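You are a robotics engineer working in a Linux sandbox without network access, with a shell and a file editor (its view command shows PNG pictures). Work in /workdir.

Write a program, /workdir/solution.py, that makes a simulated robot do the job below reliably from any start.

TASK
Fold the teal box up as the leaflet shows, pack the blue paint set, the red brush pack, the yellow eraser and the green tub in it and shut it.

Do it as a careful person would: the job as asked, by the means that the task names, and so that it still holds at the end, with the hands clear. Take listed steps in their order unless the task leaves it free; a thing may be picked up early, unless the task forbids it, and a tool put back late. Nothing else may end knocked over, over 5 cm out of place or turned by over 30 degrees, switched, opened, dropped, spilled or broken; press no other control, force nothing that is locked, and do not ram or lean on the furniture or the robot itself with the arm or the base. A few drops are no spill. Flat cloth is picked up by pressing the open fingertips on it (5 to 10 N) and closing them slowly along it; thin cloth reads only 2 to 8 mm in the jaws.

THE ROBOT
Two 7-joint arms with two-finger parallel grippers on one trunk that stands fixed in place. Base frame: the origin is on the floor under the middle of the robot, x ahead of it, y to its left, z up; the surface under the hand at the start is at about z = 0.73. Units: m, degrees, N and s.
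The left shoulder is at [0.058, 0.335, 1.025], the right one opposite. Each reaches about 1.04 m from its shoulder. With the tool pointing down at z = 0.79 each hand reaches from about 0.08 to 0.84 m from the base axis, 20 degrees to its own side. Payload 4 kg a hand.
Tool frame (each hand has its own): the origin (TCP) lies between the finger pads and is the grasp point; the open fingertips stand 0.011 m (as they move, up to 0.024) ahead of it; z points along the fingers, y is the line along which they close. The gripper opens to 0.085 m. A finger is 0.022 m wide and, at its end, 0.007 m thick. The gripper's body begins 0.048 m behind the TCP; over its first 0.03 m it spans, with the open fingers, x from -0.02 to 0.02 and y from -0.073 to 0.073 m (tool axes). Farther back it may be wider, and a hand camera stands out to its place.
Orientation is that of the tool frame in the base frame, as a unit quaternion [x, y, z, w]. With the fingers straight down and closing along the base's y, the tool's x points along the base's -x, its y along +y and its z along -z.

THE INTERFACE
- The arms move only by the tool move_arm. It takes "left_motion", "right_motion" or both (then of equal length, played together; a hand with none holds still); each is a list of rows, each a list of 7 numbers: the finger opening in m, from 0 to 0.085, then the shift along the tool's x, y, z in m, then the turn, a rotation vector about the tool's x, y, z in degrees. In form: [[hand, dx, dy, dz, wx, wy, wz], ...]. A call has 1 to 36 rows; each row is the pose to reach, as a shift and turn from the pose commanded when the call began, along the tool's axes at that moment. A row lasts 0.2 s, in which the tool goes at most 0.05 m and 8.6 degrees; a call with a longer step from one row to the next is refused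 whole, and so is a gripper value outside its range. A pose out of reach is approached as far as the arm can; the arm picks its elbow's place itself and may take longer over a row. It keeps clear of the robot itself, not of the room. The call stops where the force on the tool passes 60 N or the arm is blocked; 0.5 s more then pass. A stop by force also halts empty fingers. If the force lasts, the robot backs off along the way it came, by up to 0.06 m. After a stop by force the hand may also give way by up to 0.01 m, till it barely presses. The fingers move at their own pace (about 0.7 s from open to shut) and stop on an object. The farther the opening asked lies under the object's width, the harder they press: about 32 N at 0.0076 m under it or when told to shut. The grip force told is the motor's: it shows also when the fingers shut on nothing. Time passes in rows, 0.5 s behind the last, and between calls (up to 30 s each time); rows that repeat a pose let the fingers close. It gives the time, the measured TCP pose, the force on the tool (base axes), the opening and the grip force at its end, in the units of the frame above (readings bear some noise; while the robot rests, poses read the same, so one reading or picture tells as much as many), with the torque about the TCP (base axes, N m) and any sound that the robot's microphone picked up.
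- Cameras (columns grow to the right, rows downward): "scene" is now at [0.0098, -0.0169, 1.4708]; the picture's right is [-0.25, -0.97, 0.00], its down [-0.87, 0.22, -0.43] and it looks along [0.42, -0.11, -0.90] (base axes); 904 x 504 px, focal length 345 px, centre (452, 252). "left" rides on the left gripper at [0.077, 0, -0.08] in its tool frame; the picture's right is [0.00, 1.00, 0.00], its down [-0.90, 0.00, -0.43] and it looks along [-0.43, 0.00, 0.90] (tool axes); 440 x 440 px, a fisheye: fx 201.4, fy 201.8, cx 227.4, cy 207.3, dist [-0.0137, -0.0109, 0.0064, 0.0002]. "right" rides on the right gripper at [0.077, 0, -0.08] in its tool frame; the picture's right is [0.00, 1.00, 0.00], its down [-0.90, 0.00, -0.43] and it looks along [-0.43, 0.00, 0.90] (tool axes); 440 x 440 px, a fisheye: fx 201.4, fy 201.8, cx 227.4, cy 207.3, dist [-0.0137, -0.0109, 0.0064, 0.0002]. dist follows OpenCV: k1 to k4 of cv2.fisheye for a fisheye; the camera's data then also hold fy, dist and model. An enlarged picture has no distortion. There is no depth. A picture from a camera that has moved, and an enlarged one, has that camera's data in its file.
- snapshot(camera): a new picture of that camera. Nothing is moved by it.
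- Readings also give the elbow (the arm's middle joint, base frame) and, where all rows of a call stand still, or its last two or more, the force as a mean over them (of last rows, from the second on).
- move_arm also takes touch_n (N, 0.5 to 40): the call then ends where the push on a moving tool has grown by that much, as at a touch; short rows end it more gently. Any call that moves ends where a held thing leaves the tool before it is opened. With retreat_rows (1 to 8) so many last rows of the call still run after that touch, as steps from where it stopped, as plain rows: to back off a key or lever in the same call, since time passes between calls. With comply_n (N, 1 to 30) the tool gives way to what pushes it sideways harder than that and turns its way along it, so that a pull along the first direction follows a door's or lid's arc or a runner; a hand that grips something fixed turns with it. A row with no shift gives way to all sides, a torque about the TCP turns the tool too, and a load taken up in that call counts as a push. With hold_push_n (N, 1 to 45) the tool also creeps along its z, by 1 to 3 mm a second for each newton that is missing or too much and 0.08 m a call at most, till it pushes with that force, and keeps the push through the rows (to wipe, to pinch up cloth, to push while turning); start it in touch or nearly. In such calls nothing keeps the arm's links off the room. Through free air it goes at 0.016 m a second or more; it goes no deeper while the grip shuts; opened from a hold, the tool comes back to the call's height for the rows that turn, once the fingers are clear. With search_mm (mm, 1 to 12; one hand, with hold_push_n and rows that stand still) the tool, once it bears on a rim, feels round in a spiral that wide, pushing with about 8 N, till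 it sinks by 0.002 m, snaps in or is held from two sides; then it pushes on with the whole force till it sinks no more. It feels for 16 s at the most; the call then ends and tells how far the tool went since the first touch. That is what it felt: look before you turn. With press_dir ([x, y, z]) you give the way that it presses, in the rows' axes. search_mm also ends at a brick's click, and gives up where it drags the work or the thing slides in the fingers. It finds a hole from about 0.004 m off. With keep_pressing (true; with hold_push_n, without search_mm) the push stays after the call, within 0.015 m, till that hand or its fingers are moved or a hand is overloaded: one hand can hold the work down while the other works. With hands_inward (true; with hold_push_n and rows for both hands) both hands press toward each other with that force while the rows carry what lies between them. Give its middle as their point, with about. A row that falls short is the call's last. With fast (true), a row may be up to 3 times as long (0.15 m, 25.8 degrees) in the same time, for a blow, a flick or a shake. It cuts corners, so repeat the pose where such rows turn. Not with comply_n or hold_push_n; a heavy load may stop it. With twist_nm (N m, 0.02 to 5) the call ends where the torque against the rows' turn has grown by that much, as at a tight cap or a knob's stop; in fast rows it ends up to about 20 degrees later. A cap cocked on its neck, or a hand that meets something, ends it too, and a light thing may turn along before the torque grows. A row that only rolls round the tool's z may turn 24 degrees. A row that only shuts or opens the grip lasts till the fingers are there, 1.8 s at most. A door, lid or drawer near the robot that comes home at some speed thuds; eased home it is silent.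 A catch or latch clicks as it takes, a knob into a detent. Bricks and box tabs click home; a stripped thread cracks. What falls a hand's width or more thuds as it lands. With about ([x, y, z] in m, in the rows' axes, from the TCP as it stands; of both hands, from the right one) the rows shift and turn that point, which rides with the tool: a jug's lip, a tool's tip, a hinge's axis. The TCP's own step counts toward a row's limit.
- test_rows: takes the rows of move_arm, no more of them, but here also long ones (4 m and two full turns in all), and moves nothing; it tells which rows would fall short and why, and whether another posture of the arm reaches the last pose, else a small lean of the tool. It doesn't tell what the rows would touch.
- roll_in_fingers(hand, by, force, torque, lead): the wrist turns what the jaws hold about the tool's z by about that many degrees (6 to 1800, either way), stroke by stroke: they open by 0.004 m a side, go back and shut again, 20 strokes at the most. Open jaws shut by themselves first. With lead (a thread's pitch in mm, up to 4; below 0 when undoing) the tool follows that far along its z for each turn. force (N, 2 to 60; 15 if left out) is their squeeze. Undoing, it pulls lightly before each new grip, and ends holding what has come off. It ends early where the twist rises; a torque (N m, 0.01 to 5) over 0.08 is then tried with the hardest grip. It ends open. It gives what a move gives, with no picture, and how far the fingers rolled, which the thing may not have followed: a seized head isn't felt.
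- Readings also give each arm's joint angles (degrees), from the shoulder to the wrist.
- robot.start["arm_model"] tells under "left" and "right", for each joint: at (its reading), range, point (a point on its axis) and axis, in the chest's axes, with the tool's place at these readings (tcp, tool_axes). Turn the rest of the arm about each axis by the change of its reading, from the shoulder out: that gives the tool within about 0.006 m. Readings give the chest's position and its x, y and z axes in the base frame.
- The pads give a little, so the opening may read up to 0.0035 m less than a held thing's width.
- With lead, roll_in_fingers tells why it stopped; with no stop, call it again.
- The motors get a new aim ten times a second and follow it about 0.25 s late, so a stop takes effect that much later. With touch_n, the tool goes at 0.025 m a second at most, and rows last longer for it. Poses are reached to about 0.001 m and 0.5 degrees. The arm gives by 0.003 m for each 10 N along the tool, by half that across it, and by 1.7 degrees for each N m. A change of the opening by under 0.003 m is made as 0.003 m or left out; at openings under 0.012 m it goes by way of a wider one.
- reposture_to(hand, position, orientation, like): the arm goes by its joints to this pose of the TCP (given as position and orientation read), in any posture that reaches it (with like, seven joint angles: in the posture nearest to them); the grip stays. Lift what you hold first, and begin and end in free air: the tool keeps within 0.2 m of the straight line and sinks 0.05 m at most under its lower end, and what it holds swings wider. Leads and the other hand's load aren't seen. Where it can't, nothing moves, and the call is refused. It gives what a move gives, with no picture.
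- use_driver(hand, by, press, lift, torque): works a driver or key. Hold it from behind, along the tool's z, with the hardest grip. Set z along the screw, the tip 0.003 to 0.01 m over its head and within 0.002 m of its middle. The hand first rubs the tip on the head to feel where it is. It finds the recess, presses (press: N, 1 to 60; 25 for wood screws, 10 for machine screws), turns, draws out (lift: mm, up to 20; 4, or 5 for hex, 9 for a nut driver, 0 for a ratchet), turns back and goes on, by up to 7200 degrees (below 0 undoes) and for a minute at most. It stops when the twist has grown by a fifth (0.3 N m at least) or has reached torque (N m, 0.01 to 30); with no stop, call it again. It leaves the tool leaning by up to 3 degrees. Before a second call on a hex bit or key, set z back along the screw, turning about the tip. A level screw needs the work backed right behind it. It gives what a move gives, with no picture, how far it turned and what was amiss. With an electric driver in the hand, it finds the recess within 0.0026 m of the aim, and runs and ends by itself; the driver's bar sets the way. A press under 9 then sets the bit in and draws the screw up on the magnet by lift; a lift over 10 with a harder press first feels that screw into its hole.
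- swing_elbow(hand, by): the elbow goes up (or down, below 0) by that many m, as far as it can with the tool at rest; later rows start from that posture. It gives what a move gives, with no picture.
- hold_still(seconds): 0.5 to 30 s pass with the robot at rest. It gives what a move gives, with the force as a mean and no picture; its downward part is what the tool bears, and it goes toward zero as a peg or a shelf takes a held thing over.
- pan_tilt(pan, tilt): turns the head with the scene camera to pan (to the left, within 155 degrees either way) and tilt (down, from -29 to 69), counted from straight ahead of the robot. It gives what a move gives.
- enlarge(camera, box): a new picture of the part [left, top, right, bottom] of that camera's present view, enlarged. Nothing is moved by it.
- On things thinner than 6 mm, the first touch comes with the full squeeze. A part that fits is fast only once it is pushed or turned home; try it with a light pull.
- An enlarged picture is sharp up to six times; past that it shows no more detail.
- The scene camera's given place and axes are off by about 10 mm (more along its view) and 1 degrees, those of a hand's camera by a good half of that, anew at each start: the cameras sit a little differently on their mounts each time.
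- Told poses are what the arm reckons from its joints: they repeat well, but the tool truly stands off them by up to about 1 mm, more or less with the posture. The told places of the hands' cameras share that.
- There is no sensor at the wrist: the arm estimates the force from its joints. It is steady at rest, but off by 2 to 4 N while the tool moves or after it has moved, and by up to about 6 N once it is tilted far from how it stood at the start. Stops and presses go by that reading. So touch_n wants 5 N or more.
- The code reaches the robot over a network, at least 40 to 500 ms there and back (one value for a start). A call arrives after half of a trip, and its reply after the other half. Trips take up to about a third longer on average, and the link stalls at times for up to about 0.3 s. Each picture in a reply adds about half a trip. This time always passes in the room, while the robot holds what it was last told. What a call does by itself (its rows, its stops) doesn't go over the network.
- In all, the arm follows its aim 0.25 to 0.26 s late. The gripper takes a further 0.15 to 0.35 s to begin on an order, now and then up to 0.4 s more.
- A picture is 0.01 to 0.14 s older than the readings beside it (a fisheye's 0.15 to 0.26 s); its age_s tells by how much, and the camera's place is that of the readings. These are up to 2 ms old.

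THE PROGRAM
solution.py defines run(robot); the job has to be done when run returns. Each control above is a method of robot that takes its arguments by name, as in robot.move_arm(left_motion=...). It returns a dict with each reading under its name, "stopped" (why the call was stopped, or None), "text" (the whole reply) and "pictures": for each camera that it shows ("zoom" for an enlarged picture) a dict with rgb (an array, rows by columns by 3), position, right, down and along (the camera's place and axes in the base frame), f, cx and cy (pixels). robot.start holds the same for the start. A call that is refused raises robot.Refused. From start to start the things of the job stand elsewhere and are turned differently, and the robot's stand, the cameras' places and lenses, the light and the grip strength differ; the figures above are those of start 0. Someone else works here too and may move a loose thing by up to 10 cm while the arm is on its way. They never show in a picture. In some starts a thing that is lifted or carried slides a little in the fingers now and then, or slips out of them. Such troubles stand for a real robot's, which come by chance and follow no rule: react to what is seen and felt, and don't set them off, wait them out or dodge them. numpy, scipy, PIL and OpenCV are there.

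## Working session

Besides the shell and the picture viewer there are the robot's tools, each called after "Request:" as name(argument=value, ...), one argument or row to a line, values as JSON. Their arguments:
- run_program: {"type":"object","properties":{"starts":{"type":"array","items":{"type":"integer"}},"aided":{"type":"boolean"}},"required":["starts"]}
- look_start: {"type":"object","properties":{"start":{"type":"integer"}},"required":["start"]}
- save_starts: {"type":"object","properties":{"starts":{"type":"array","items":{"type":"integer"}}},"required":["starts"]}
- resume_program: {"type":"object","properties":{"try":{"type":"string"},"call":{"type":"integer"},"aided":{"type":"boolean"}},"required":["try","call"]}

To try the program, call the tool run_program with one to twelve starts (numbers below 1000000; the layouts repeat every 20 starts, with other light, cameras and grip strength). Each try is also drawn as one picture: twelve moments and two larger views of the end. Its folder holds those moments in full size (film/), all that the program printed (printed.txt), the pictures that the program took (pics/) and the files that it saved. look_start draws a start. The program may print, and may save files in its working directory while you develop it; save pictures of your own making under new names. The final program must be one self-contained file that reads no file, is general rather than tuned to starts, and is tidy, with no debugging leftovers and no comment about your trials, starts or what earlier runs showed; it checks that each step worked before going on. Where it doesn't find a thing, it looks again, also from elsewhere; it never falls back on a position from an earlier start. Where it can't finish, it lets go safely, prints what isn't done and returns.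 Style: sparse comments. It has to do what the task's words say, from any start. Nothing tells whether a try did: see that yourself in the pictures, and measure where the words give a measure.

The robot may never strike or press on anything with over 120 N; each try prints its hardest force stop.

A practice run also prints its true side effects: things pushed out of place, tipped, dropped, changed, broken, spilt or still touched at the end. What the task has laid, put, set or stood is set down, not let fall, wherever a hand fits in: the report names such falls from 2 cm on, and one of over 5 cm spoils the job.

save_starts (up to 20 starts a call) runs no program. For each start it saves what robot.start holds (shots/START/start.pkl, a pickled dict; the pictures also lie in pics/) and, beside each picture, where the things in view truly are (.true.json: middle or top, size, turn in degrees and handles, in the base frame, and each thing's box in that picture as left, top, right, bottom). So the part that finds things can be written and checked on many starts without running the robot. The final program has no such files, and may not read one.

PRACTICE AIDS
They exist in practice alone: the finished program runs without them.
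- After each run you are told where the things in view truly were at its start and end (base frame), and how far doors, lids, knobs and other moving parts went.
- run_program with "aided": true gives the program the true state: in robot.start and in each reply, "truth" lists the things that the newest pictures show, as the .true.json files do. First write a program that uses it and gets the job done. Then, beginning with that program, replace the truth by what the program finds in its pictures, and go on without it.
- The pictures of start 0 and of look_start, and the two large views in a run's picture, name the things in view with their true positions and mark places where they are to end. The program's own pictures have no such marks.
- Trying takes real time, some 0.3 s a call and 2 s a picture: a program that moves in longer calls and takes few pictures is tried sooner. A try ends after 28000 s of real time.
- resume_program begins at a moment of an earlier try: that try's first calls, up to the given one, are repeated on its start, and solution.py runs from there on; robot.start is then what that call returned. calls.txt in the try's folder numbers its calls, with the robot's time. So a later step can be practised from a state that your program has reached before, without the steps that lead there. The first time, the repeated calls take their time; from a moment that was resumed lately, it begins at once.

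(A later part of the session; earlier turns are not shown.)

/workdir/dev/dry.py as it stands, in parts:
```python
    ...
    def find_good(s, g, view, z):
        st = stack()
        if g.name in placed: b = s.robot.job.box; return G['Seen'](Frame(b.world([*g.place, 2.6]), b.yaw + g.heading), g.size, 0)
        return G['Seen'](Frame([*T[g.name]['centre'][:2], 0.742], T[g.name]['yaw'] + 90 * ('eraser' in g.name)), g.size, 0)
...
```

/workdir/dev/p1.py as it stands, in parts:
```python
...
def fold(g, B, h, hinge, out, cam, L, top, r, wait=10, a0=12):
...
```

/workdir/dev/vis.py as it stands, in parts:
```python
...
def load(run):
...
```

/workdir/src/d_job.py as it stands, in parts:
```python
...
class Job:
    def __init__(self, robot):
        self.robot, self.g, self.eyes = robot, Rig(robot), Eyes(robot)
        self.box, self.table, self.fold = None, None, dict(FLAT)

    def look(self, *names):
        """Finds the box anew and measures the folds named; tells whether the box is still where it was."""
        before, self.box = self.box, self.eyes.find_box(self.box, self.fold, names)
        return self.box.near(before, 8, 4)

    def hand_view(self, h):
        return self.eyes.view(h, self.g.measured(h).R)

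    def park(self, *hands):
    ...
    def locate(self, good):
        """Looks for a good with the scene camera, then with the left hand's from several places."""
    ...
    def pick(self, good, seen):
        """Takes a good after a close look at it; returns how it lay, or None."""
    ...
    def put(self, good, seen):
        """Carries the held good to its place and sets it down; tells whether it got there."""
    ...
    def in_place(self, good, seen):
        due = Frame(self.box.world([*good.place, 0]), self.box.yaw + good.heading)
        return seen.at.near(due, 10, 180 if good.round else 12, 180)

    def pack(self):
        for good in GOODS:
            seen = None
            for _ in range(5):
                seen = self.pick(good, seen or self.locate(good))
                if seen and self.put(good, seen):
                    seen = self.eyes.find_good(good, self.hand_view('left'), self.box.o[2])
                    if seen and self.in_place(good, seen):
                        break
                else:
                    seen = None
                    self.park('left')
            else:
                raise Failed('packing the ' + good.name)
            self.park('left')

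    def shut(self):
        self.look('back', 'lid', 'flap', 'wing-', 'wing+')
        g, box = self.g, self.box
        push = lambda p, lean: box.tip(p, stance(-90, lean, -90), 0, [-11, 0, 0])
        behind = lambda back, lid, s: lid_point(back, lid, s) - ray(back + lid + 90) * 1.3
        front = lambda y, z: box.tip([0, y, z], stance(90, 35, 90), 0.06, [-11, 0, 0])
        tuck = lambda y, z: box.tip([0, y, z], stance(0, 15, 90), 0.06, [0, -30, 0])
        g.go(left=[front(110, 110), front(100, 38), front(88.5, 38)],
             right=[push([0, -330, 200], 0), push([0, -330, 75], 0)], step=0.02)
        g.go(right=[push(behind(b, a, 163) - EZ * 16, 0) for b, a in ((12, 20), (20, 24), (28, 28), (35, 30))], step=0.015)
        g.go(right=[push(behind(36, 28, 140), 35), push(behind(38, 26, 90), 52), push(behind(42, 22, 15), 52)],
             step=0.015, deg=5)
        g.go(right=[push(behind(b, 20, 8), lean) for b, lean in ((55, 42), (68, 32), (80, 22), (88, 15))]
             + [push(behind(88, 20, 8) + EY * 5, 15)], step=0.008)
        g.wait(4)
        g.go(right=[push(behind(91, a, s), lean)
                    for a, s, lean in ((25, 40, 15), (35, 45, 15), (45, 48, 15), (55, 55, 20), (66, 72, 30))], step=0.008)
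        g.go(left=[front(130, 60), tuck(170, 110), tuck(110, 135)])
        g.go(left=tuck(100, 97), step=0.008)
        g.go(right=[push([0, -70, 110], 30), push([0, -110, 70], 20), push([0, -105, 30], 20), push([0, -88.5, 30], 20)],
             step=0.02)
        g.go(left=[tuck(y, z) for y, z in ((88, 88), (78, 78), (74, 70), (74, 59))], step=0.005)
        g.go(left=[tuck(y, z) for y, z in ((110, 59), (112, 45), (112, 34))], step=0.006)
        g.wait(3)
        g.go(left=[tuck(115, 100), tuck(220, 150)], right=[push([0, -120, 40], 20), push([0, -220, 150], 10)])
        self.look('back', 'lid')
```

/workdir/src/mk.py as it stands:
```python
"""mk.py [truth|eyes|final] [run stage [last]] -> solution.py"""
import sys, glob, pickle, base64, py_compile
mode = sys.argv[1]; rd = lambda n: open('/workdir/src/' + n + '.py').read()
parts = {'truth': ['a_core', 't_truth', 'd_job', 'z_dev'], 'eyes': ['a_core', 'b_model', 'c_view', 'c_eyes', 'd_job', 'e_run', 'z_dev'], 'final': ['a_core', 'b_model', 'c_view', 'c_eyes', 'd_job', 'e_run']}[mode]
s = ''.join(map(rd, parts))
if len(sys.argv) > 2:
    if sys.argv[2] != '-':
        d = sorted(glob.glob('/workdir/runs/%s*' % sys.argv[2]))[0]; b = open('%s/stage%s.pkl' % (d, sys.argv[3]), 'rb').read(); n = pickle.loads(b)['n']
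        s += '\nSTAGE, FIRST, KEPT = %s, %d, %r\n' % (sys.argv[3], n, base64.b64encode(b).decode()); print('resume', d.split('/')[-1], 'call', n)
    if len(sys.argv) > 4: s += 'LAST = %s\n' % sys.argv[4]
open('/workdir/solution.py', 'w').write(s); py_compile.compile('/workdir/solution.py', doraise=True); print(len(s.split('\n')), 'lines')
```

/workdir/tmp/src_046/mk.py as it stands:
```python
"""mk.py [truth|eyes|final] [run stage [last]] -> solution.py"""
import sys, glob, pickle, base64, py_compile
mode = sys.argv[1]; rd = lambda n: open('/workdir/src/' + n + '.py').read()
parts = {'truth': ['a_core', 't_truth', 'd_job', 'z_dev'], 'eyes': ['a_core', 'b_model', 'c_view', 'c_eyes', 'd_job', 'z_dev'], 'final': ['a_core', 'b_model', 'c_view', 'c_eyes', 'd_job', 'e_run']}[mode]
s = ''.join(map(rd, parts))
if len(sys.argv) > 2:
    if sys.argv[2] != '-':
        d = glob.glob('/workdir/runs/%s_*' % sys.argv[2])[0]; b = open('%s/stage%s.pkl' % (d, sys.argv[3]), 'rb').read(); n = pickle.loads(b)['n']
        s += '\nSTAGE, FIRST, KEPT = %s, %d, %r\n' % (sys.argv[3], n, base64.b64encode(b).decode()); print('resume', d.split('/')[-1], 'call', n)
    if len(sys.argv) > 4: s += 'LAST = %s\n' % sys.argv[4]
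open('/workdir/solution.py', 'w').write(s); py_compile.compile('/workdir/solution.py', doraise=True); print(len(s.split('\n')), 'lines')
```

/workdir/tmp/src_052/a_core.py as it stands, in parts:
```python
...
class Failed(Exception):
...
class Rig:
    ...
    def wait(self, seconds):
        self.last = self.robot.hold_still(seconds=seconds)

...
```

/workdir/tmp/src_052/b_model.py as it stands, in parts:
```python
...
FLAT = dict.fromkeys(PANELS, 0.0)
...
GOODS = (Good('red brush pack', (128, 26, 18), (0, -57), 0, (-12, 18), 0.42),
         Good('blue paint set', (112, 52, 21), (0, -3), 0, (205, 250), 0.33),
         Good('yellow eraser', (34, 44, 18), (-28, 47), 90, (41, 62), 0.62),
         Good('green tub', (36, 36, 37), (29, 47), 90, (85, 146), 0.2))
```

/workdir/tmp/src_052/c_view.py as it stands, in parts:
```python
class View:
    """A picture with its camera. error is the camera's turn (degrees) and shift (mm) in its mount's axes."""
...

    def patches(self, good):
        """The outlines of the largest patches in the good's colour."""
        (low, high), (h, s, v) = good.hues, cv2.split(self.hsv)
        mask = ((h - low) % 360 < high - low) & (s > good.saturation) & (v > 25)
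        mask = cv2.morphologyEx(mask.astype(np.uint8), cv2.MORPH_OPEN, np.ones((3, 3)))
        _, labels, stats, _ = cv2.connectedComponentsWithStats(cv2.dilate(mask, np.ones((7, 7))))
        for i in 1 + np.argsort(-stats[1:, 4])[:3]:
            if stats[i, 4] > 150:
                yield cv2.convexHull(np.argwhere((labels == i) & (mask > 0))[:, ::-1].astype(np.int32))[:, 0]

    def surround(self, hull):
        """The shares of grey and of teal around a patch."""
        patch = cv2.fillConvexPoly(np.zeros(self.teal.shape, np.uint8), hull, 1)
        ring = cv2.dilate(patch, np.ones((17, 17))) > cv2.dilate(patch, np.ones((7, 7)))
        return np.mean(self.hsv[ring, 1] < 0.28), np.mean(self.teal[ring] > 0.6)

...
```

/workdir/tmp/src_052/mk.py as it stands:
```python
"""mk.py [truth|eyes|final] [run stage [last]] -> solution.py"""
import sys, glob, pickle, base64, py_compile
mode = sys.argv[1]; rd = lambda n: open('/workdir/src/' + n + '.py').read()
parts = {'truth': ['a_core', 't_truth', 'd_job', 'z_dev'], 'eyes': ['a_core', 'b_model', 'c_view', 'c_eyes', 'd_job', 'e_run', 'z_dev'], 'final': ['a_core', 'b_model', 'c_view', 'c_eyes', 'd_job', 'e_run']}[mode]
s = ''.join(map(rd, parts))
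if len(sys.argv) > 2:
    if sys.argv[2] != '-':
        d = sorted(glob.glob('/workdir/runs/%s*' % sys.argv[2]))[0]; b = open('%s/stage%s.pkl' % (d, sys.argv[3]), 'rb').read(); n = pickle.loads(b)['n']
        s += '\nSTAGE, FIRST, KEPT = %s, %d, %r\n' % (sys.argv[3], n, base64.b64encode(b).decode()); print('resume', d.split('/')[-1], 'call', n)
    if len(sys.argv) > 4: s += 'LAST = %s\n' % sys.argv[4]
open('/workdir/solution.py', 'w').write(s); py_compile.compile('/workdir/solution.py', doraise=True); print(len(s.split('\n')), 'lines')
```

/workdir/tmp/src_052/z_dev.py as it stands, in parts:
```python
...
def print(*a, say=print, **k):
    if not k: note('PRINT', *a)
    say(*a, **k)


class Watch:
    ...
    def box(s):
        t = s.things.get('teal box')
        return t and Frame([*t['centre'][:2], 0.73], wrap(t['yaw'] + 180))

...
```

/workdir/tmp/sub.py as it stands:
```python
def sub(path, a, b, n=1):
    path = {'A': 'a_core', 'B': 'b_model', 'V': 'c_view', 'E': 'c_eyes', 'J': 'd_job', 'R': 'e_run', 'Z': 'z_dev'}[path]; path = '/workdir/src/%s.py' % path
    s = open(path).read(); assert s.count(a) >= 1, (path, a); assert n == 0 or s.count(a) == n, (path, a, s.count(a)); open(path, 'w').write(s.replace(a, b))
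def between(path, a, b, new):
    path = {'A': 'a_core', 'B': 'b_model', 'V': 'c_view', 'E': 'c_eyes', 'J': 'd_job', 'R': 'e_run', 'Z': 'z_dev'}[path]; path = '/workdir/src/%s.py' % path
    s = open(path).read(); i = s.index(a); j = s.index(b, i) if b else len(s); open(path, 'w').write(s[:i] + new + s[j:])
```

```bash
cd /workdir && cat src/z_dev.py; cat dev/vis.py; cat tmp/t12.py; cat lg.sh; cat tmp/sub.py; cat dev/dry.py | head -120
```

```text
import pickle, sys, traceback, time
SHORT = {'right side': 'S-', 'left side': 'S+', 'right front ear': 'EF-', 'left front ear': 'EF+', 'right back ear': 'EB-', 'left back ear': 'EB+',
         'front wall': 'F', 'wall top': 'T', 'inner wall': 'I', 'back wall': 'B', 'lid': 'L', 'lid flap': 'P', 'right lid wing': 'W-', 'left lid wing': 'W+'}
CENTRES = np.array([[0.525, -0.21], [0.472, -0.249], [0.481, -0.108], [0.49, -0.135], [0.392, -0.167], [0.39, -0.053], [0.444, -0.288], [0.497, -0.15], [0.465, -0.171], [0.501, -0.201],
                    [0.537, -0.136], [0.552, -0.187], [0.511, -0.265], [0.443, -0.16], [0.559, -0.168], [0.504, -0.079], [0.35, -0.144], [0.498, -0.18], [0.564, -0.194], [0.52, -0.163]])


def note(*a):
    with open('log.txt', 'a') as f: print(*a, file=f)


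def print(*a, say=print, **k):
    if not k: note('PRINT', *a)
    say(*a, **k)


class Watch:
    """Logs every call; keeps the truth of aided runs."""
    def __init__(s, robot):
        s.r, s.seen, s.things, s.n, s.job, s.shown, s.cpu = robot, {}, {}, globals().get('FIRST', 0), None, {}, time.process_time()
        s.absorb(robot.start); s.first = s.box(); s.idx = []

    def absorb(s, r):
        for t in r.get('truth') or []: s.things[t['name']] = t

    def box(s):
        t = s.things.get('teal box')
        return t and Frame([*t['centre'][:2], 0.73], wrap(t['yaw'] + 180))

    def layout(s): return int(np.argmin(np.linalg.norm(CENTRES - s.first.o[:2], axis=1)))

    def line(s, k, r, kw):
        fr = [f for f in traceback.extract_stack()[:-2] if f.name not in ('go', 'move', 'both', 'wait', 'run', '<module>', 'zoom', 'reposture', 'call', 'play', 'find_box', 'look', 'look2', 'view', 'hand_view', '<lambda>', 'attempt', 'play2') and f.filename == run.__code__.co_filename]
        out = '%3d %s:%d' % (s.n, fr[-1].name if fr else '', fr[-1].lineno if fr else 0)
        B = s.job and s.job.box or s.box()
        if 'clock' in r and B:
            out += ' t%.0f' % r['clock']
            for h in HANDS:
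                F = np.array(r[h + '_wrist_force']) @ B.R
                if h + '_motion' not in kw and (np.linalg.norm(F - s.shown.get(h, 0)) < 4): continue
                s.shown[h] = F
                R = Rot.from_quat(r[h + '_orientation']).as_matrix(); w = r[h + '_grip_width']
                tip = B.local(r[h + '_position'] + R[:, 2] * tip_ahead(w)); e = B.local(r[h + '_position']) - B.local(s.job.g.cmd[h].p)
                out += ' %s(%.0f,%.0f,%.1f)' % (h[0].upper(), *tip) + (' e(%.0f,%.0f,%.0f)' % tuple(e) if np.abs(e).max() > 1.5 else '') + (' F(%.0f,%.0f,%.0f)' % tuple(F) if np.abs(F).max() > 4.5 else '') + ' w%.1f' % (w * 1000)
        else: out += ' ' + k[:4]
        T = s.box()
        if T and B and r.get('truth'):
            d = B.local(T.o); a = wrap(T.yaw - B.yaw); tl = s.things['teal box']['tilt']
            now = np.r_[d[:2], a, tl]
            if np.abs(now - s.shown.get('box', 0)).max() > 1.4: s.shown['box'] = now; out += ' box(%.0f,%.0f y%.0f t%.0f)' % tuple(now)
            for t in r['truth']:
                n = SHORT.get(t['name'][9:])
                if n and 'now' in t and abs(t['now'] - s.shown.get(n, 0)) > 1.5:
                    s.shown[n] = t['now']; out += ' %s%.0f' % (n + ' ' * (len(n) > 1), t['now'])
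        if r.get('stopped'): out += ' STOP ' + re.sub(r'stopped in |\(| hand\)|the ', '', str(r['stopped']))[:44]
        for key in r:
            if (key.startswith('hardest') or 'sound' in key or 'heard' in key) and s.seen.get(key) != r[key]:
                s.seen[key] = r[key]; out += ' !! %s %s' % (key[:14], r[key])
        note(out, *[l[:150] for l in r['text'].split('\n') if 'clock' in r and l.split(':')[0] not in r and not l.startswith('stopped') and 'times; it has' not in l and l.strip()])

    def __getattr__(s, k):
        f = getattr(s.r, k)
        if not callable(f) or k == 'Refused': return f
        def call(**kw):
            r = f(**kw); s.n += 1; s.absorb(r); s.line(k, r, kw)
            for name, p in (r.get('pictures') or {}).items():
                s.idx.append(dict(n=s.n, name=name, kw=kw, cam={a: b for a, b in p.items() if a != 'rgb'}, things=dict(s.things), fresh=[t['name'] for t in r.get('truth') or []],
                                  last={a: b for a, b in s.job.g.last.items() if a.startswith(HANDS)}, where=[x.name for x in traceback.extract_stack()[-6:-1]]))
            return r
        return call


def run(robot):
    robot = Watch(robot); job = robot.job = Job(robot)
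    spy(job, robot)
    first = globals().get('STAGE', 0)
    if first:
        job.g.wait(0.5); restore(job)
    try:
        for i, (_, step) in list(enumerate(STEPS))[first:globals().get('LAST', 99)]:
            note('== stage %d %s (after call %d)' % (i, step.__name__, robot.n))
            pickle.dump(keep(job), open('stage%d.pkl' % i, 'wb'))
            if first: step(job)
            elif not attempt(job, step): print('GAVE UP', step.__name__); break
    except Failed as e:
        print('FAILED', e)
    except Exception:
        note(traceback.format_exc()); print(traceback.format_exc()[-400:])
    pickle.dump(robot.idx, open('index.pkl', 'wb'))


def keep(job):
    plain = lambda v: ('Frame', v.o.tolist(), v.yaw) if isinstance(v, Frame) else v
    return dict(n=job.robot.n, box=plain(job.box), fold=job.fold, cmd={h: (q.p.tolist(), q.R.tolist(), q.w) for h, q in job.g.cmd.items()}, things=job.robot.things,
                error={c: e.tolist() for c, e in job.eyes.error.items()}, table=job.table and {k: v.astype(np.float32) if isinstance(v, np.ndarray) else v for k, v in vars(job.table).items() if k != 'blank'} if job.fold['side-'] < 10 else None)


def restore(job):
    import base64
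    k = pickle.loads(base64.b64decode(KEPT))
    job.box, job.fold = k['box'] and Frame(*k['box'][1:]), k['fold']
    job.g.cmd = {h: Pose(p, np.array(R), w) for h, (p, R, w) in k['cmd'].items()}
    job.robot.things = {**k['things'], **job.robot.things}
    job.eyes.error = {c: np.array(e) for c, e in k['error'].items()}; job.eyes.scene = job.eyes.view('scene')
    if k['table']: job.table = Table.__new__(Table); vars(job.table).update(k['table'])


TRUE = {'side-': 'right side', 'side+': 'left side', 'front ear-': 'right front ear', 'front ear+': 'left front ear', 'back ear-': 'right back ear',
        'back ear+': 'left back ear', 'front': 'front wall', 'top': 'wall top', 'inner': 'inner wall', 'back': 'back wall', 'lid': 'lid',
        'flap': 'lid flap', 'wing-': 'right lid wing', 'wing+': 'left lid wing'}


def spy(job, robot):
    play = job.g.play
    def play2(rows, options):
        why = play(rows, options)
        if why == 'out of reach':
            m = {h + '_motion': [[0.03, *map(float, job.g.measured(h).R.T @ (p[-1].p - job.g.measured(h).p)), *map(float, Rot.from_matrix(job.g.measured(h).R.T @ p[-1].R).as_rotvec(degrees=True))]] for h, p in rows.items()}
            note('    SHORT', {h: np.round(job.g.last[h + '_joint angles']).tolist() for h in rows}, robot.test_rows(**m)['text'][:400].replace('\n', ' '))
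        return why
    job.g.play = play2
    look, good, held = job.look, job.eyes.find_good, job.eyes.find_held
    def look2(*names):
        t = time.process_time(); r = look(*names); T = robot.box(); out = ''
        if T:
            d = job.box.local(T.o); a = wrap(T.yaw - job.box.yaw)
            if np.abs(d[:2]).max() > 2.4 or abs(a) > 1.6: out += ' ERR(%.0f,%.0f y%.0f)' % (*d[:2], a)
        for n in names: out += ' %s %.0f/%.0f' % (SHORT[TRUE[n]], job.fold[n], robot.things.get('teal box ' + TRUE[n], {}).get('now', -99))
        if out or not r: note('    saw%s%s' % (out, '' if r else ' MOVED to %.3f %.3f %.0f' % (*job.box.o[:2], job.box.yaw)))
        return r
    def tell(g, at, what):
        t = robot.things.get(g.name)
        note('    %s %s' % (what, g.name), at and '%s z%.0f' % (job.box.local(at.o)[:2].round(), job.box.local(at.o)[2]),
             'err %s y%.0f foot%.0f' % (((at.o[:2] - t['centre'][:2]) * 1000).round(), wrap(at.yaw - t['yaw'] + 90 * ('eraser' in g.name), 180), t['foot_top_z'][0] * 1000 - 730) if t and at else '')
    def good2(g, view, z):
        s = good(g, view, z); tell(g, s and s.at, 'good m%.1f%s' % (s.misfit, ' FELL' * (s.size != g.size)) if s else 'good'); return s
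    def held2(g, view, h):
        at = held(g, view, h); tell(g, at, 'held' + ' (unseen)' * (at is h.at)); return at
    job.look, job.eyes.find_good, job.eyes.find_held = look2, good2, held2
import pickle, glob, json, sys, time, os
for n in ('a_core', 'b_model', 'c_view', 'c_eyes'):
    if os.path.exists('/workdir/src/%s.py' % n): exec(open('/workdir/src/%s.py' % n).read())
TRUE = {'side-': 'right side', 'side+': 'left side', 'front ear-': 'right front ear', 'front ear+': 'left front ear', 'back ear-': 'right back ear',
        'back ear+': 'left back ear', 'front': 'front wall', 'top': 'wall top', 'inner': 'inner wall', 'back': 'back wall', 'lid': 'lid',
        'flap': 'lid flap', 'wing-': 'right lid wing', 'wing+': 'left lid wing'}
def load(run):
    d = '/workdir/runs/' + run; I = pickle.load(open(d + '/index.pkl', 'rb'))
    F = [f for f in sorted(glob.glob(d + '/pics/*.png')) if not os.path.basename(f).startswith('000')]
    assert len(F) == len(I), (len(F), len(I))
    for i, f in zip(I, F):
        i['file'] = f; i['pic'] = dict(i['cam'], rgb=cv2.imread(f)[..., ::-1].copy())
        t = i['things'].get('teal box')
        i['box'] = t and Frame([*t['centre'][:2], 0.73], wrap(t['yaw'] + 180))
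        i['fold'] = {k: i['things'].get('teal box ' + v, {}).get('now', 0.0) for k, v in TRUE.items()}; i['fold']['floor'] = 0
        h = i['kw'].get('camera'); i['camera'] = h
        i['mount'] = np.eye(3) if h == 'scene' else Rot.from_quat(i['last'][h + '_orientation']).as_matrix()
    return I
def draw(view, box, fold, k=1):
    im = cv2.resize(view.picture['rgb'][..., ::-1], None, fx=k, fy=k, interpolation=cv2.INTER_CUBIC)
    for u, v in (view.project(outline(box, fold, view.eye)[0]) + 0.5) * k - 0.5: cv2.circle(im, (int(round(u)), int(round(v))), 1, (0, 0, 255), -1)
    return im
def cal(I):
    use = [I[7]] + [I[5]] * 0 + I[6:7] + I[1:6]
    views = [(i['camera'], View(i['pic'], np.zeros(6), i['mount'])) for i in [I[8], I[6]] + I[1:6]]
    T = I[1]['box']
    return views, T, calibrate(Frame(T.o + [0.015, -0.02, 0], T.yaw + 2), views)
exec(open('/workdir/dev/vis.py').read())
d='/workdir/runs/'+sys.argv[1]; I=load(sys.argv[1]); k=pickle.load(open(sorted(glob.glob(d+'/stage*.pkl'))[-1],'rb'))
ims=[]
for a in sys.argv[2:]:
    n,gi=map(int,a.split(':')); i=[i for i in I if i['n']==n][0]; v=View(i['pic'],np.array(k['error'][i['camera']]),i['mount']); g=GOODS[gi]
    im=np.ascontiguousarray(v.picture['rgb'][...,::-1]); s=Eyes(None).find_good(g,v,0.73)
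    for hull in v.patches(g): cv2.polylines(im,[hull],True,(0,255,255),1)
    if s:
        print(n,s.misfit,s.size)
        for u,w in v.project(s.at.world(g.corners(s.size))): cv2.circle(im,(int(u),int(w)),1,(0,0,255),-1)
    ims.append(cv2.resize(im,None,fx=440/im.shape[0],fy=440/im.shape[0]))
cv2.imwrite('/workdir/tmp/a.png',np.hstack(ims))
#!/bin/bash
# lg.sh run from to : condensed log between calls
awk -v a=${2:-0} -v b=${3:-9999} '$1 ~ /^[0-9]+$/ {n=$1} n>=a && n<=b' runs/$1/log.txt | grep -v ' snap$\| enla$\| t[0-9]*$' | sed 's/STOP row.*held thing left.*/LEFT/' | cut -c1-${4:-150}
def sub(path, a, b, n=1):
    path = {'A': 'a_core', 'B': 'b_model', 'V': 'c_view', 'E': 'c_eyes', 'J': 'd_job', 'R': 'e_run', 'Z': 'z_dev'}[path]; path = '/workdir/src/%s.py' % path
    s = open(path).read(); assert s.count(a) >= 1, (path, a); assert n == 0 or s.count(a) == n, (path, a, s.count(a)); open(path, 'w').write(s.replace(a, b))
def between(path, a, b, new):
    path = {'A': 'a_core', 'B': 'b_model', 'V': 'c_view', 'E': 'c_eyes', 'J': 'd_job', 'R': 'e_run', 'Z': 'z_dev'}[path]; path = '/workdir/src/%s.py' % path
    s = open(path).read(); i = s.index(a); j = s.index(b, i) if b else len(s); open(path, 'w').write(s[:i] + new + s[j:])
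"""python3 dev/dry.py starts...: kinematic dry run of solution.py with stubbed eyes"""
import sys, os, json, glob, runpy, traceback, numpy as np
sys.path.insert(0, '/workdir/dev'); from fake import Fake
os.makedirs('/workdir/tmp/dry', exist_ok=True); os.chdir('/workdir/tmp/dry')
for n in map(int, sys.argv[1:]):
    open('log.txt', 'w'); G = runpy.run_path('/workdir/solution.py'); G = G['run'].__globals__; f = Fake(n); T = {t['name']: t for t in f.start['truth']}
    E, J, Frame = G['Eyes'], G['Job'], G['Frame']; placed = set()
    def stack(): return [x.name for x in traceback.extract_stack()]
    def find_box(s, box, fold, names):
        st = stack()
        for k in names:
            fold[k] = {'flap': 80 if 'fold_lid' in st or 'shut' in st else 5, 'back': 0 if fold['lid'] < 5 and fold['back'] < 5 else 40, 'lid': 22 if fold['lid'] < 5 else 15,
                       'front': 90 if 'front_stands' in st else 40, 'inner': 26}.get(k, 88)
        if 'shut' in st and s.robot.n > getattr(s, 'n0', 1e9) + 8: fold.update(back=90, lid=90)
        if 'shut' in st and not hasattr(s, 'n0'): s.n0 = s.robot.n
        return box
    def find_good(s, g, view, z):
        st = stack()
        if g.name in placed: b = s.robot.job.box; return G['Seen'](Frame(b.world([*g.place, 2.6]), b.yaw + g.heading), g.size, 0)
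        return G['Seen'](Frame([*T[g.name]['centre'][:2], 0.742], T[g.name]['yaw'] + 90 * ('eraser' in g.name)), g.size, 0)
    def find_held(s, g, view, held): placed.add(g.name); return held.at
    E.calibrate = lambda s, box, views: box; E.find_box, E.find_good, E.find_held = find_box, find_good, find_held
    J.holding = lambda s: True; pinch = J.pinch; J.pinch = lambda s, q: pinch(s, q) or True
    lag = G['Rig'].lag; G['Rig'].lag = lambda s, h: np.array([0, 0, 8.]) if stack()[-3] == 'hold' else lag(s, h)
    G['run'](f); print('dry', n, '%d calls, %.0f s' % (f.n, f.t))
```

```bash
cd /workdir && ls runs | tail -8; ls runs/052*/pics | head -12; python3 - <<'E'
import pickle,glob
d=glob.glob('/workdir/runs/052*')[0]
I=pickle.load(open(d+'/index.pkl','rb'))
print([(i['n'],i['name']) for i in I])
import os
print([os.path.basename(f) for f in sorted(glob.glob(d+'/pics/*.png'))])
E
```

```text
046_start16
047_start16
048_start10
048_start16
049_start16
050_start16
051_start16
052_start16
177_zoom.json
177_zoom.png
179_scene.json
179_scene.png
181_zoom.json
181_zoom.png
185_zoom.json
185_zoom.png
197_zoom.json
197_zoom.png
217_zoom.json
217_zoom.png
[(142, 'scene'), (144, 'zoom'), (148, 'zoom'), (159, 'zoom'), (176, 'zoom'), (191, 'zoom'), (197, 'zoom'), (200, 'zoom'), (202, 'zoom'), (206, 'zoom'), (212, 'zoom'), (220, 'zoom'), (228, 'zoom'), (229, 'zoom'), (237, 'zoom'), (238, 'zoom'), (246, 'zoom'), (247, 'zoom'), (250, 'zoom'), (252, 'left'), (255, 'zoom'), (257, 'zoom'), (259, 'left'), (262, 'left'), (264, 'zoom'), (266, 'left'), (269, 'zoom'), (271, 'zoom'), (273, 'left'), (276, 'left'), (278, 'zoom'), (280, 'left'), (283, 'zoom'), (285, 'zoom'), (287, 'left'), (290, 'left'), (292, 'zoom'), (294, 'left'), (297, 'zoom'), (299, 'zoom'), (301, 'left'), (304, 'left'),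 (306, 'zoom'), (320, 'zoom')]
['177_zoom.png', '179_scene.png', '181_zoom.png', '185_zoom.png', '197_zoom.png', '217_zoom.png', '234_zoom.png', '240_zoom.png', '243_zoom.png', '245_zoom.png', '250_zoom.png', '256_zoom.png', '265_zoom.png', '274_zoom.png', '275_zoom.png', '284_zoom.png', '285_zoom.png', '294_zoom.png', '295_zoom.png', '298_zoom.png', '300_left.png', '303_zoom.png', '305_zoom.png', '307_left.png', '310_left.png', '312_zoom.png', '314_left.png', '318_zoom.png', '320_zoom.png', '322_left.png', '325_left.png', '327_zoom.png', '329_left.png', '332_zoom.png', '334_zoom.png', '336_left.png', '339_left.png', '342_zoom.png', '344_left.png', '347_zoom.png', '349_zoom.png', '351_left.png', '354_left.png', '356_zoom.png', '371_zoom.png']
```

```bash
cd /workdir && sed -i 's/    assert len(F) == len(I), (len(F), len(I))/    F = F[len(F) - len(I):]/' dev/vis.py && python3 tmp/t12.py 052_start16 266:1 273:1 304:3 301:3
```

```text
266 3.9481887768771635 (112, 52, 21)
304 2.4519385269459866 (36, 36, 37)
```

View /workdir/tmp/a.png

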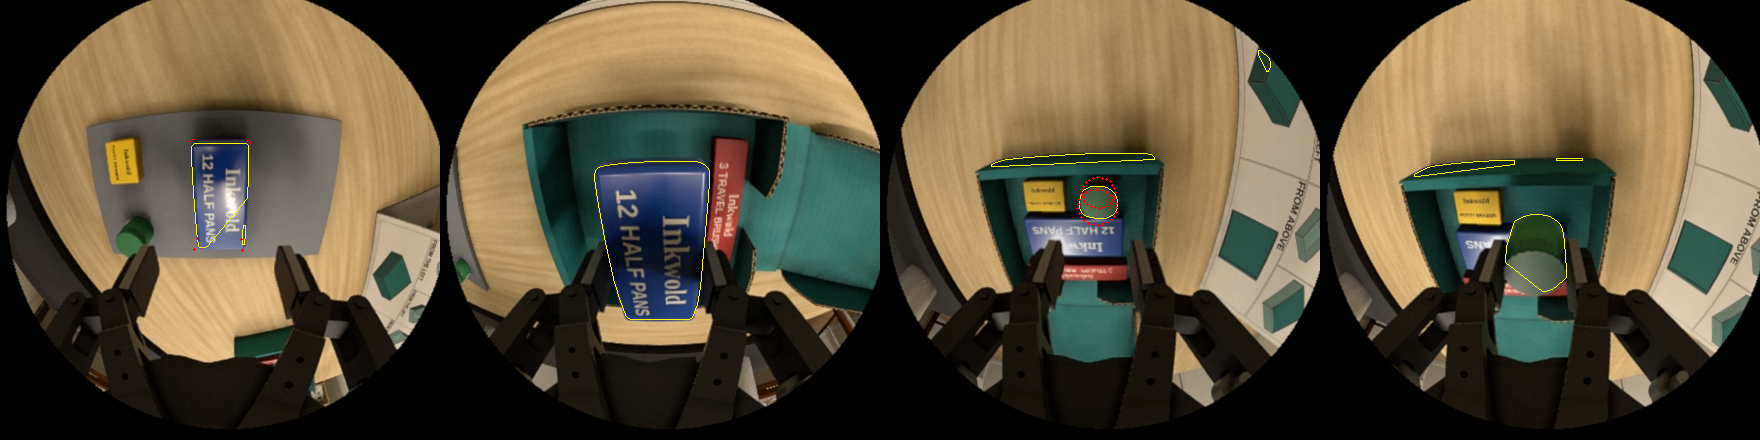

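```bash
cd /workdir && ./lg.sh 052_start16 249 322 170 | grep -v "^[0-9]* \(put\|pick\|park\)" ; cat tmp/t5.py; python3 - <<'E'
exec(open('/workdir/dev/vis.py').read())
I=load('052_start16')
i=[i for i in I if i['n']==266][0]; v=View(i['pic'],np.zeros(6))
np.set_printoptions(linewidth=200,suppress=True)
for y in range(190,256,8): print(y,' '.join('%3d/%.2f'%tuple(v.hsv[y,x,:2]) for x in range(192,262,7)))
i=[i for i in I if i['n']==304][0]; v=View(i['pic'],np.zeros(6))
for y in range(172,226,4): print(y,' '.join('%3d/%.2f/%3d'%tuple(v.hsv[y,x]) for x in range(195,245,7)))
E
```

```text
== stage 7 pack (after call 249)
    good m0.2 red brush pack [ 68. 368.] z12 err [-0.  1.] y0 foot12
    good m0.4 red brush pack [ 68. 367.] z12 err [-1.  1.] y-0 foot12
    held red brush pack [ -2. -56.] z66 err [-0. -0.] y-0 foot65
    good m0.3 red brush pack [ -3. -57.] z3 err [-2.  0.] y0 foot3
    good m0.5 blue paint set [-15. 390.] z12 err [-1.  1.] y0 foot12
    good m4.0 blue paint set [-17. 390.] z12 err [-2.  1.] y-2 foot12
    held blue paint set [-1. -2.] z66 err [-1.  0.] y-0 foot63
    good m0.5 blue paint set [-2. -2.] z3 err [-1.  0.] y-0 foot3
    good m0.4 yellow eraser [-96. 458.] z12 err [0. 1.] y-0 foot12
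    good m0.8 yellow eraser [-97. 459.] z12 err [-0.  1.] y2 foot12
    held yellow eraser [-29.  48.] z66 err [-1.  1.] y-1 foot65
    good m0.5 yellow eraser [-29.  44.] z3 err [-1. -3.] y0 foot3
    good m1.1 green tub [-120.  377.] z12 err [1. 0.] y-70 foot12
    good m0.4 green tub [-120.  377.] z12 err [1. 0.] y-69 foot12
    held green tub [29. 50.] z66 err [0. 1.] y-71 foot66
    good m2.5 green tub [27. 43.] z3 err [-2. -5.] y22 foot3
== stage 8 shut (after call 305)
    saw B 12/11 L 18/19 P 80/80 W- 89/88 W+ 88/88
307 shut:1172 t765 L(0,97,31.2) w60.0 R(-0,-341,75.0) w0.0
308 shut:1174 t768 R(-0,-210,162.4) w0.0 L30
309 shut:1175 t772 R(-1,-139,40.0) w0.0 B41
310 shut:1177 t775 R(-0,-93,58.1) w0.0 B90
312 shut:1180 t783 R(-1,-29,77.1) w0.0 L69
313 shut:1182 t788 L(1,81,142.6) w60.0
314 shut:1183 t790 L(1,71,105.3) w60.0
315 shut:1184 t793 R(-0,-99,26.5) w0.0 L66
316 shut:1186 t796 L(1,45,67.2) w60.0 B88 P95 L80
317 shut:1187 t798 L(1,83,42.6) w60.0 box(-0,2 y0 t0) B90 P89 L91
319 shut:1189 t805 L(0,191,158.6) w60.0 R(-0,-230,148.5) w0.0
    saw B 89/90 L 90/91
exec(open('/workdir/dev/vis.py').read())
tiles=[]
for run in sys.argv[1:]:
    I=load(run); views,T,(B,err,n)=cal(I); e=Eyes(None); k=0
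    for a,i in zip(I,I[1:]):
        if i['camera']=='left' and 'pack' in i['where']:
            g=GOODS[k]; k+=1; tg=a['things'][g.name]
            for j in (a,i):
                v=View(j['pic'],err[j['camera']],j['mount']); t=time.time(); s=e.find_good(g,v,0.73)
                print(g.name,j['camera'],'%.1fs'%(time.time()-t),s and '%s z%.0f y%.0f m%.1f%s'%(((s.at.o[:2]-tg['centre'][:2])*1000).round(1),s.at.o[2]*1000-730,wrap(s.at.yaw-tg['yaw']+90*('eraser' in g.name),180),s.misfit,'' if s.size==g.size else ' FELL'))
                F=Frame([*tg['centre'][:2],0.742],tg['yaw']+90*('eraser' in g.name)); uv=v.project(F.world(g.corners(g.size))); c=uv.mean(0); h=max(np.ptp(uv,axis=0))*0.6+6; K=190/h
                M=np.array([[K,0,190-K*c[0]],[0,K,190-K*c[1]]]); im=cv2.warpAffine(j['pic']['rgb'][...,::-1],M,(380,380),flags=cv2.INTER_CUBIC)
                for hull in v.patches(g): cv2.polylines(im,[((hull-c)*K+190).astype(np.int32)],True,(255,255,255),1)
                for p in uv: cv2.circle(im,tuple(((p-c)*K+190).astype(int).tolist()),2,(255,0,255),-1)
                tiles.append(im)
cv2.imwrite('/workdir/tmp/a.png',np.vstack([np.hstack(tiles[i:i+4]) for i in range(0,len(tiles),4)]))
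190 236/0.13 234/0.25  28/0.12 276/0.06 279/0.06  32/0.13  29/0.14 287/0.06 229/0.20  32/0.12
198 261/0.06 233/0.24 346/0.03 260/0.10 297/0.05  21/0.07  32/0.08 271/0.08 235/0.13  24/0.11
206  10/0.05 230/0.28 238/0.11  25/0.02 280/0.07  26/0.06  21/0.04 284/0.06 263/0.05  27/0.11
214  17/0.07 228/0.36 214/0.06 153/0.01 252/0.11  33/0.10  28/0.06 256/0.09 311/0.03  27/0.11
222  29/0.10 226/0.41 220/0.09 248/0.03 237/0.18  29/0.04 243/0.01 238/0.17   4/0.04  25/0.11
230  26/0.10 224/0.47 227/0.18 233/0.02 231/0.26  26/0.04  37/0.08 230/0.26  15/0.06  28/0.10
238  27/0.11 223/0.50 221/0.15 229/0.02 229/0.29 229/0.27 229/0.28 227/0.33  21/0.09  27/0.10
246  27/0.10 225/0.40 225/0.36 228/0.30 228/0.26 230/0.25 229/0.26 227/0.28  27/0.10  28/0.10
254  26/0.10  29/0.10  29/0.11  26/0.10  27/0.10  29/0.10  29/0.09  26/0.10  28/0.10  29/0.10
172 170/0.55/ 88 171/0.57/ 80 170/0.59/ 76 170/0.58/ 74 169/0.59/ 72 172/0.56/ 72 171/0.57/ 72 169/0.62/ 70
176 170/0.58/ 57 170/0.59/ 54 167/0.79/ 28 152/0.97/ 11 155/0.97/  9 161/0.97/  6 167/0.90/ 11 170/0.64/ 38
180 171/0.53/ 56 170/0.56/ 53 154/0.93/ 15 137/0.95/  6 143/0.95/  6 144/0.90/  9 171/0.69/ 14 170/0.60/ 37
184 169/0.53/ 55 168/0.54/ 52 148/0.93/ 13 138/0.87/  8 132/0.91/  7 142/1.00/  7 171/0.65/ 27 170/0.60/ 36
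188 169/0.50/ 55 160/0.57/ 44 122/0.37/ 54 108/0.28/ 88 109/0.31/ 74 138/0.78/ 15 165/0.60/ 32 170/0.64/ 36
192 169/0.51/ 52 139/0.59/ 37 107/0.30/ 92 106/0.31/ 93 109/0.32/ 86 117/0.35/ 66 164/0.65/ 29 170/0.61/ 39
196 168/0.50/ 49 115/0.30/ 79 107/0.30/ 94 108/0.30/ 94 112/0.33/ 87 114/0.36/ 80 156/0.60/ 33 168/0.67/ 38
200 167/0.55/ 44 109/0.28/102 107/0.30/101 109/0.30/ 98 111/0.32/ 90 115/0.36/ 82 145/0.56/ 35 170/0.64/ 41
204 164/0.56/ 41 109/0.29/105 108/0.29/105 109/0.30/101 111/0.32/ 93 114/0.36/ 84 140/0.57/ 36 166/0.67/ 35
208 166/0.52/ 39 114/0.28/103 107/0.29/110 110/0.30/105 111/0.31/ 96 112/0.36/ 85 145/0.73/ 21 168/0.69/ 28
212 169/0.49/ 10 129/0.42/ 42 107/0.28/112 110/0.30/109 111/0.31/101 113/0.34/ 86 152/0.82/  7 168/0.71/ 26
216 222/0.56/ 17 219/0.71/ 17 122/0.23/103 111/0.29/110 112/0.30/103 146/0.34/ 46 221/0.79/ 16 174/0.62/ 38
220 232/0.19/130 237/0.18/128 229/0.19/119 205/0.10/124 215/0.17/112 229/0.30/ 97 229/0.34/ 92 191/0.65/ 46
224 227/0.23/135 228/0.30/128 226/0.35/120 225/0.41/113 224/0.45/106 224/0.49/ 93 223/0.55/ 91 195/0.63/ 53
```

```bash
cd /workdir && python3 - <<'E'
exec(open('tmp/sub.py').read())
between('V','    def patches(self, good):','    def surround(','''    def patches(self, good):
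        """The outlines of the largest patches in the good's colour, without and with their glare and shade."""
        (low, high), (h, s, v) = good.hues, cv2.split(self.hsv)
        hue = (h - low) % 360 < high - low
        masks = [cv2.morphologyEx(np.uint8(hue & (s > good.saturation * k) & (v > dark)), cv2.MORPH_OPEN, np.ones((3, 3)))
                 for k, dark in ((1, 25), (0.55, 4))]
        for mask in masks:
            labels = cv2.connectedComponents(cv2.dilate(mask, np.ones((7, 7))))[1] * mask
            sure = np.bincount(labels[masks[0] > 0], minlength=1)
            for i in np.argsort(-sure)[:3]:
                if sure[i] > 36:
                    yield cv2.convexHull(np.argwhere(labels == i)[:, ::-1].astype(np.int32))[:, 0]

''')
between('J','    def pack(self):','    def shut(self):','''    def pack_good(self, good):
        seen = None
        for _ in range(5):
            seen = self.pick(good, seen or self.locate(good))
            if seen and self.put(good, seen):
                seen = self.eyes.find_good(good, self.hand_view('left'), self.box.o[2])
                if seen and self.in_place(good, seen):
                    return
            else:
                seen = None
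            if not seen:
                self.park('left')
        raise Failed('packing the ' + good.name)

    def pack(self):
        while self.unpacked:
            self.pack_good(self.unpacked[0])
            self.unpacked.pop(0)
            self.park('left')

''')
sub('J',"self.box, self.table, self.fold = None, None, dict(FLAT)","self.box, self.table, self.fold, self.unpacked = None, None, dict(FLAT), list(GOODS)")
sub('J',"""[push([0, -120, 40], 20), push([0, -220, 150], 10)])
        self.look('back', 'lid')
""","""[push([0, -120, 40], 20), push([0, -220, 150], 10)])
        g.wait(3)
        self.look('back', 'lid')
        if self.fold['back'] < 80 or self.fold['back'] + self.fold['lid'] < 174:
            raise Failed('shutting the lid')
""")
E
time python3 tmp/t12.py 052_start16 266:1 273:1 304:3 252:0 280:2 290:2; python3 src/mk.py eyes; python3 dev/dry.py 10 16 4 2>&1 | tail
```

```text
266 0.4441236767868104 (112, 52, 21)
304 1.0749674034760672 (36, 36, 37)
252 0.30738177059480226 (128, 26, 18)
280 0.7952309391863245 (34, 44, 18)
290 0.5002846460225836 (34, 44, 18)
1376 lines
dry 10 231 calls, 673 s
dry 16 231 calls, 668 s
call 92 hands 14 mm attempt:1217>fold_ears:906>fold_ear_pair:893>crease:817><lambda>:893>bend_ear:885>play2:1352>play:132
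dry 4 231 calls, 671 s
real	0m1.946s
user	0m2.054s
sys	0m0.080s
```

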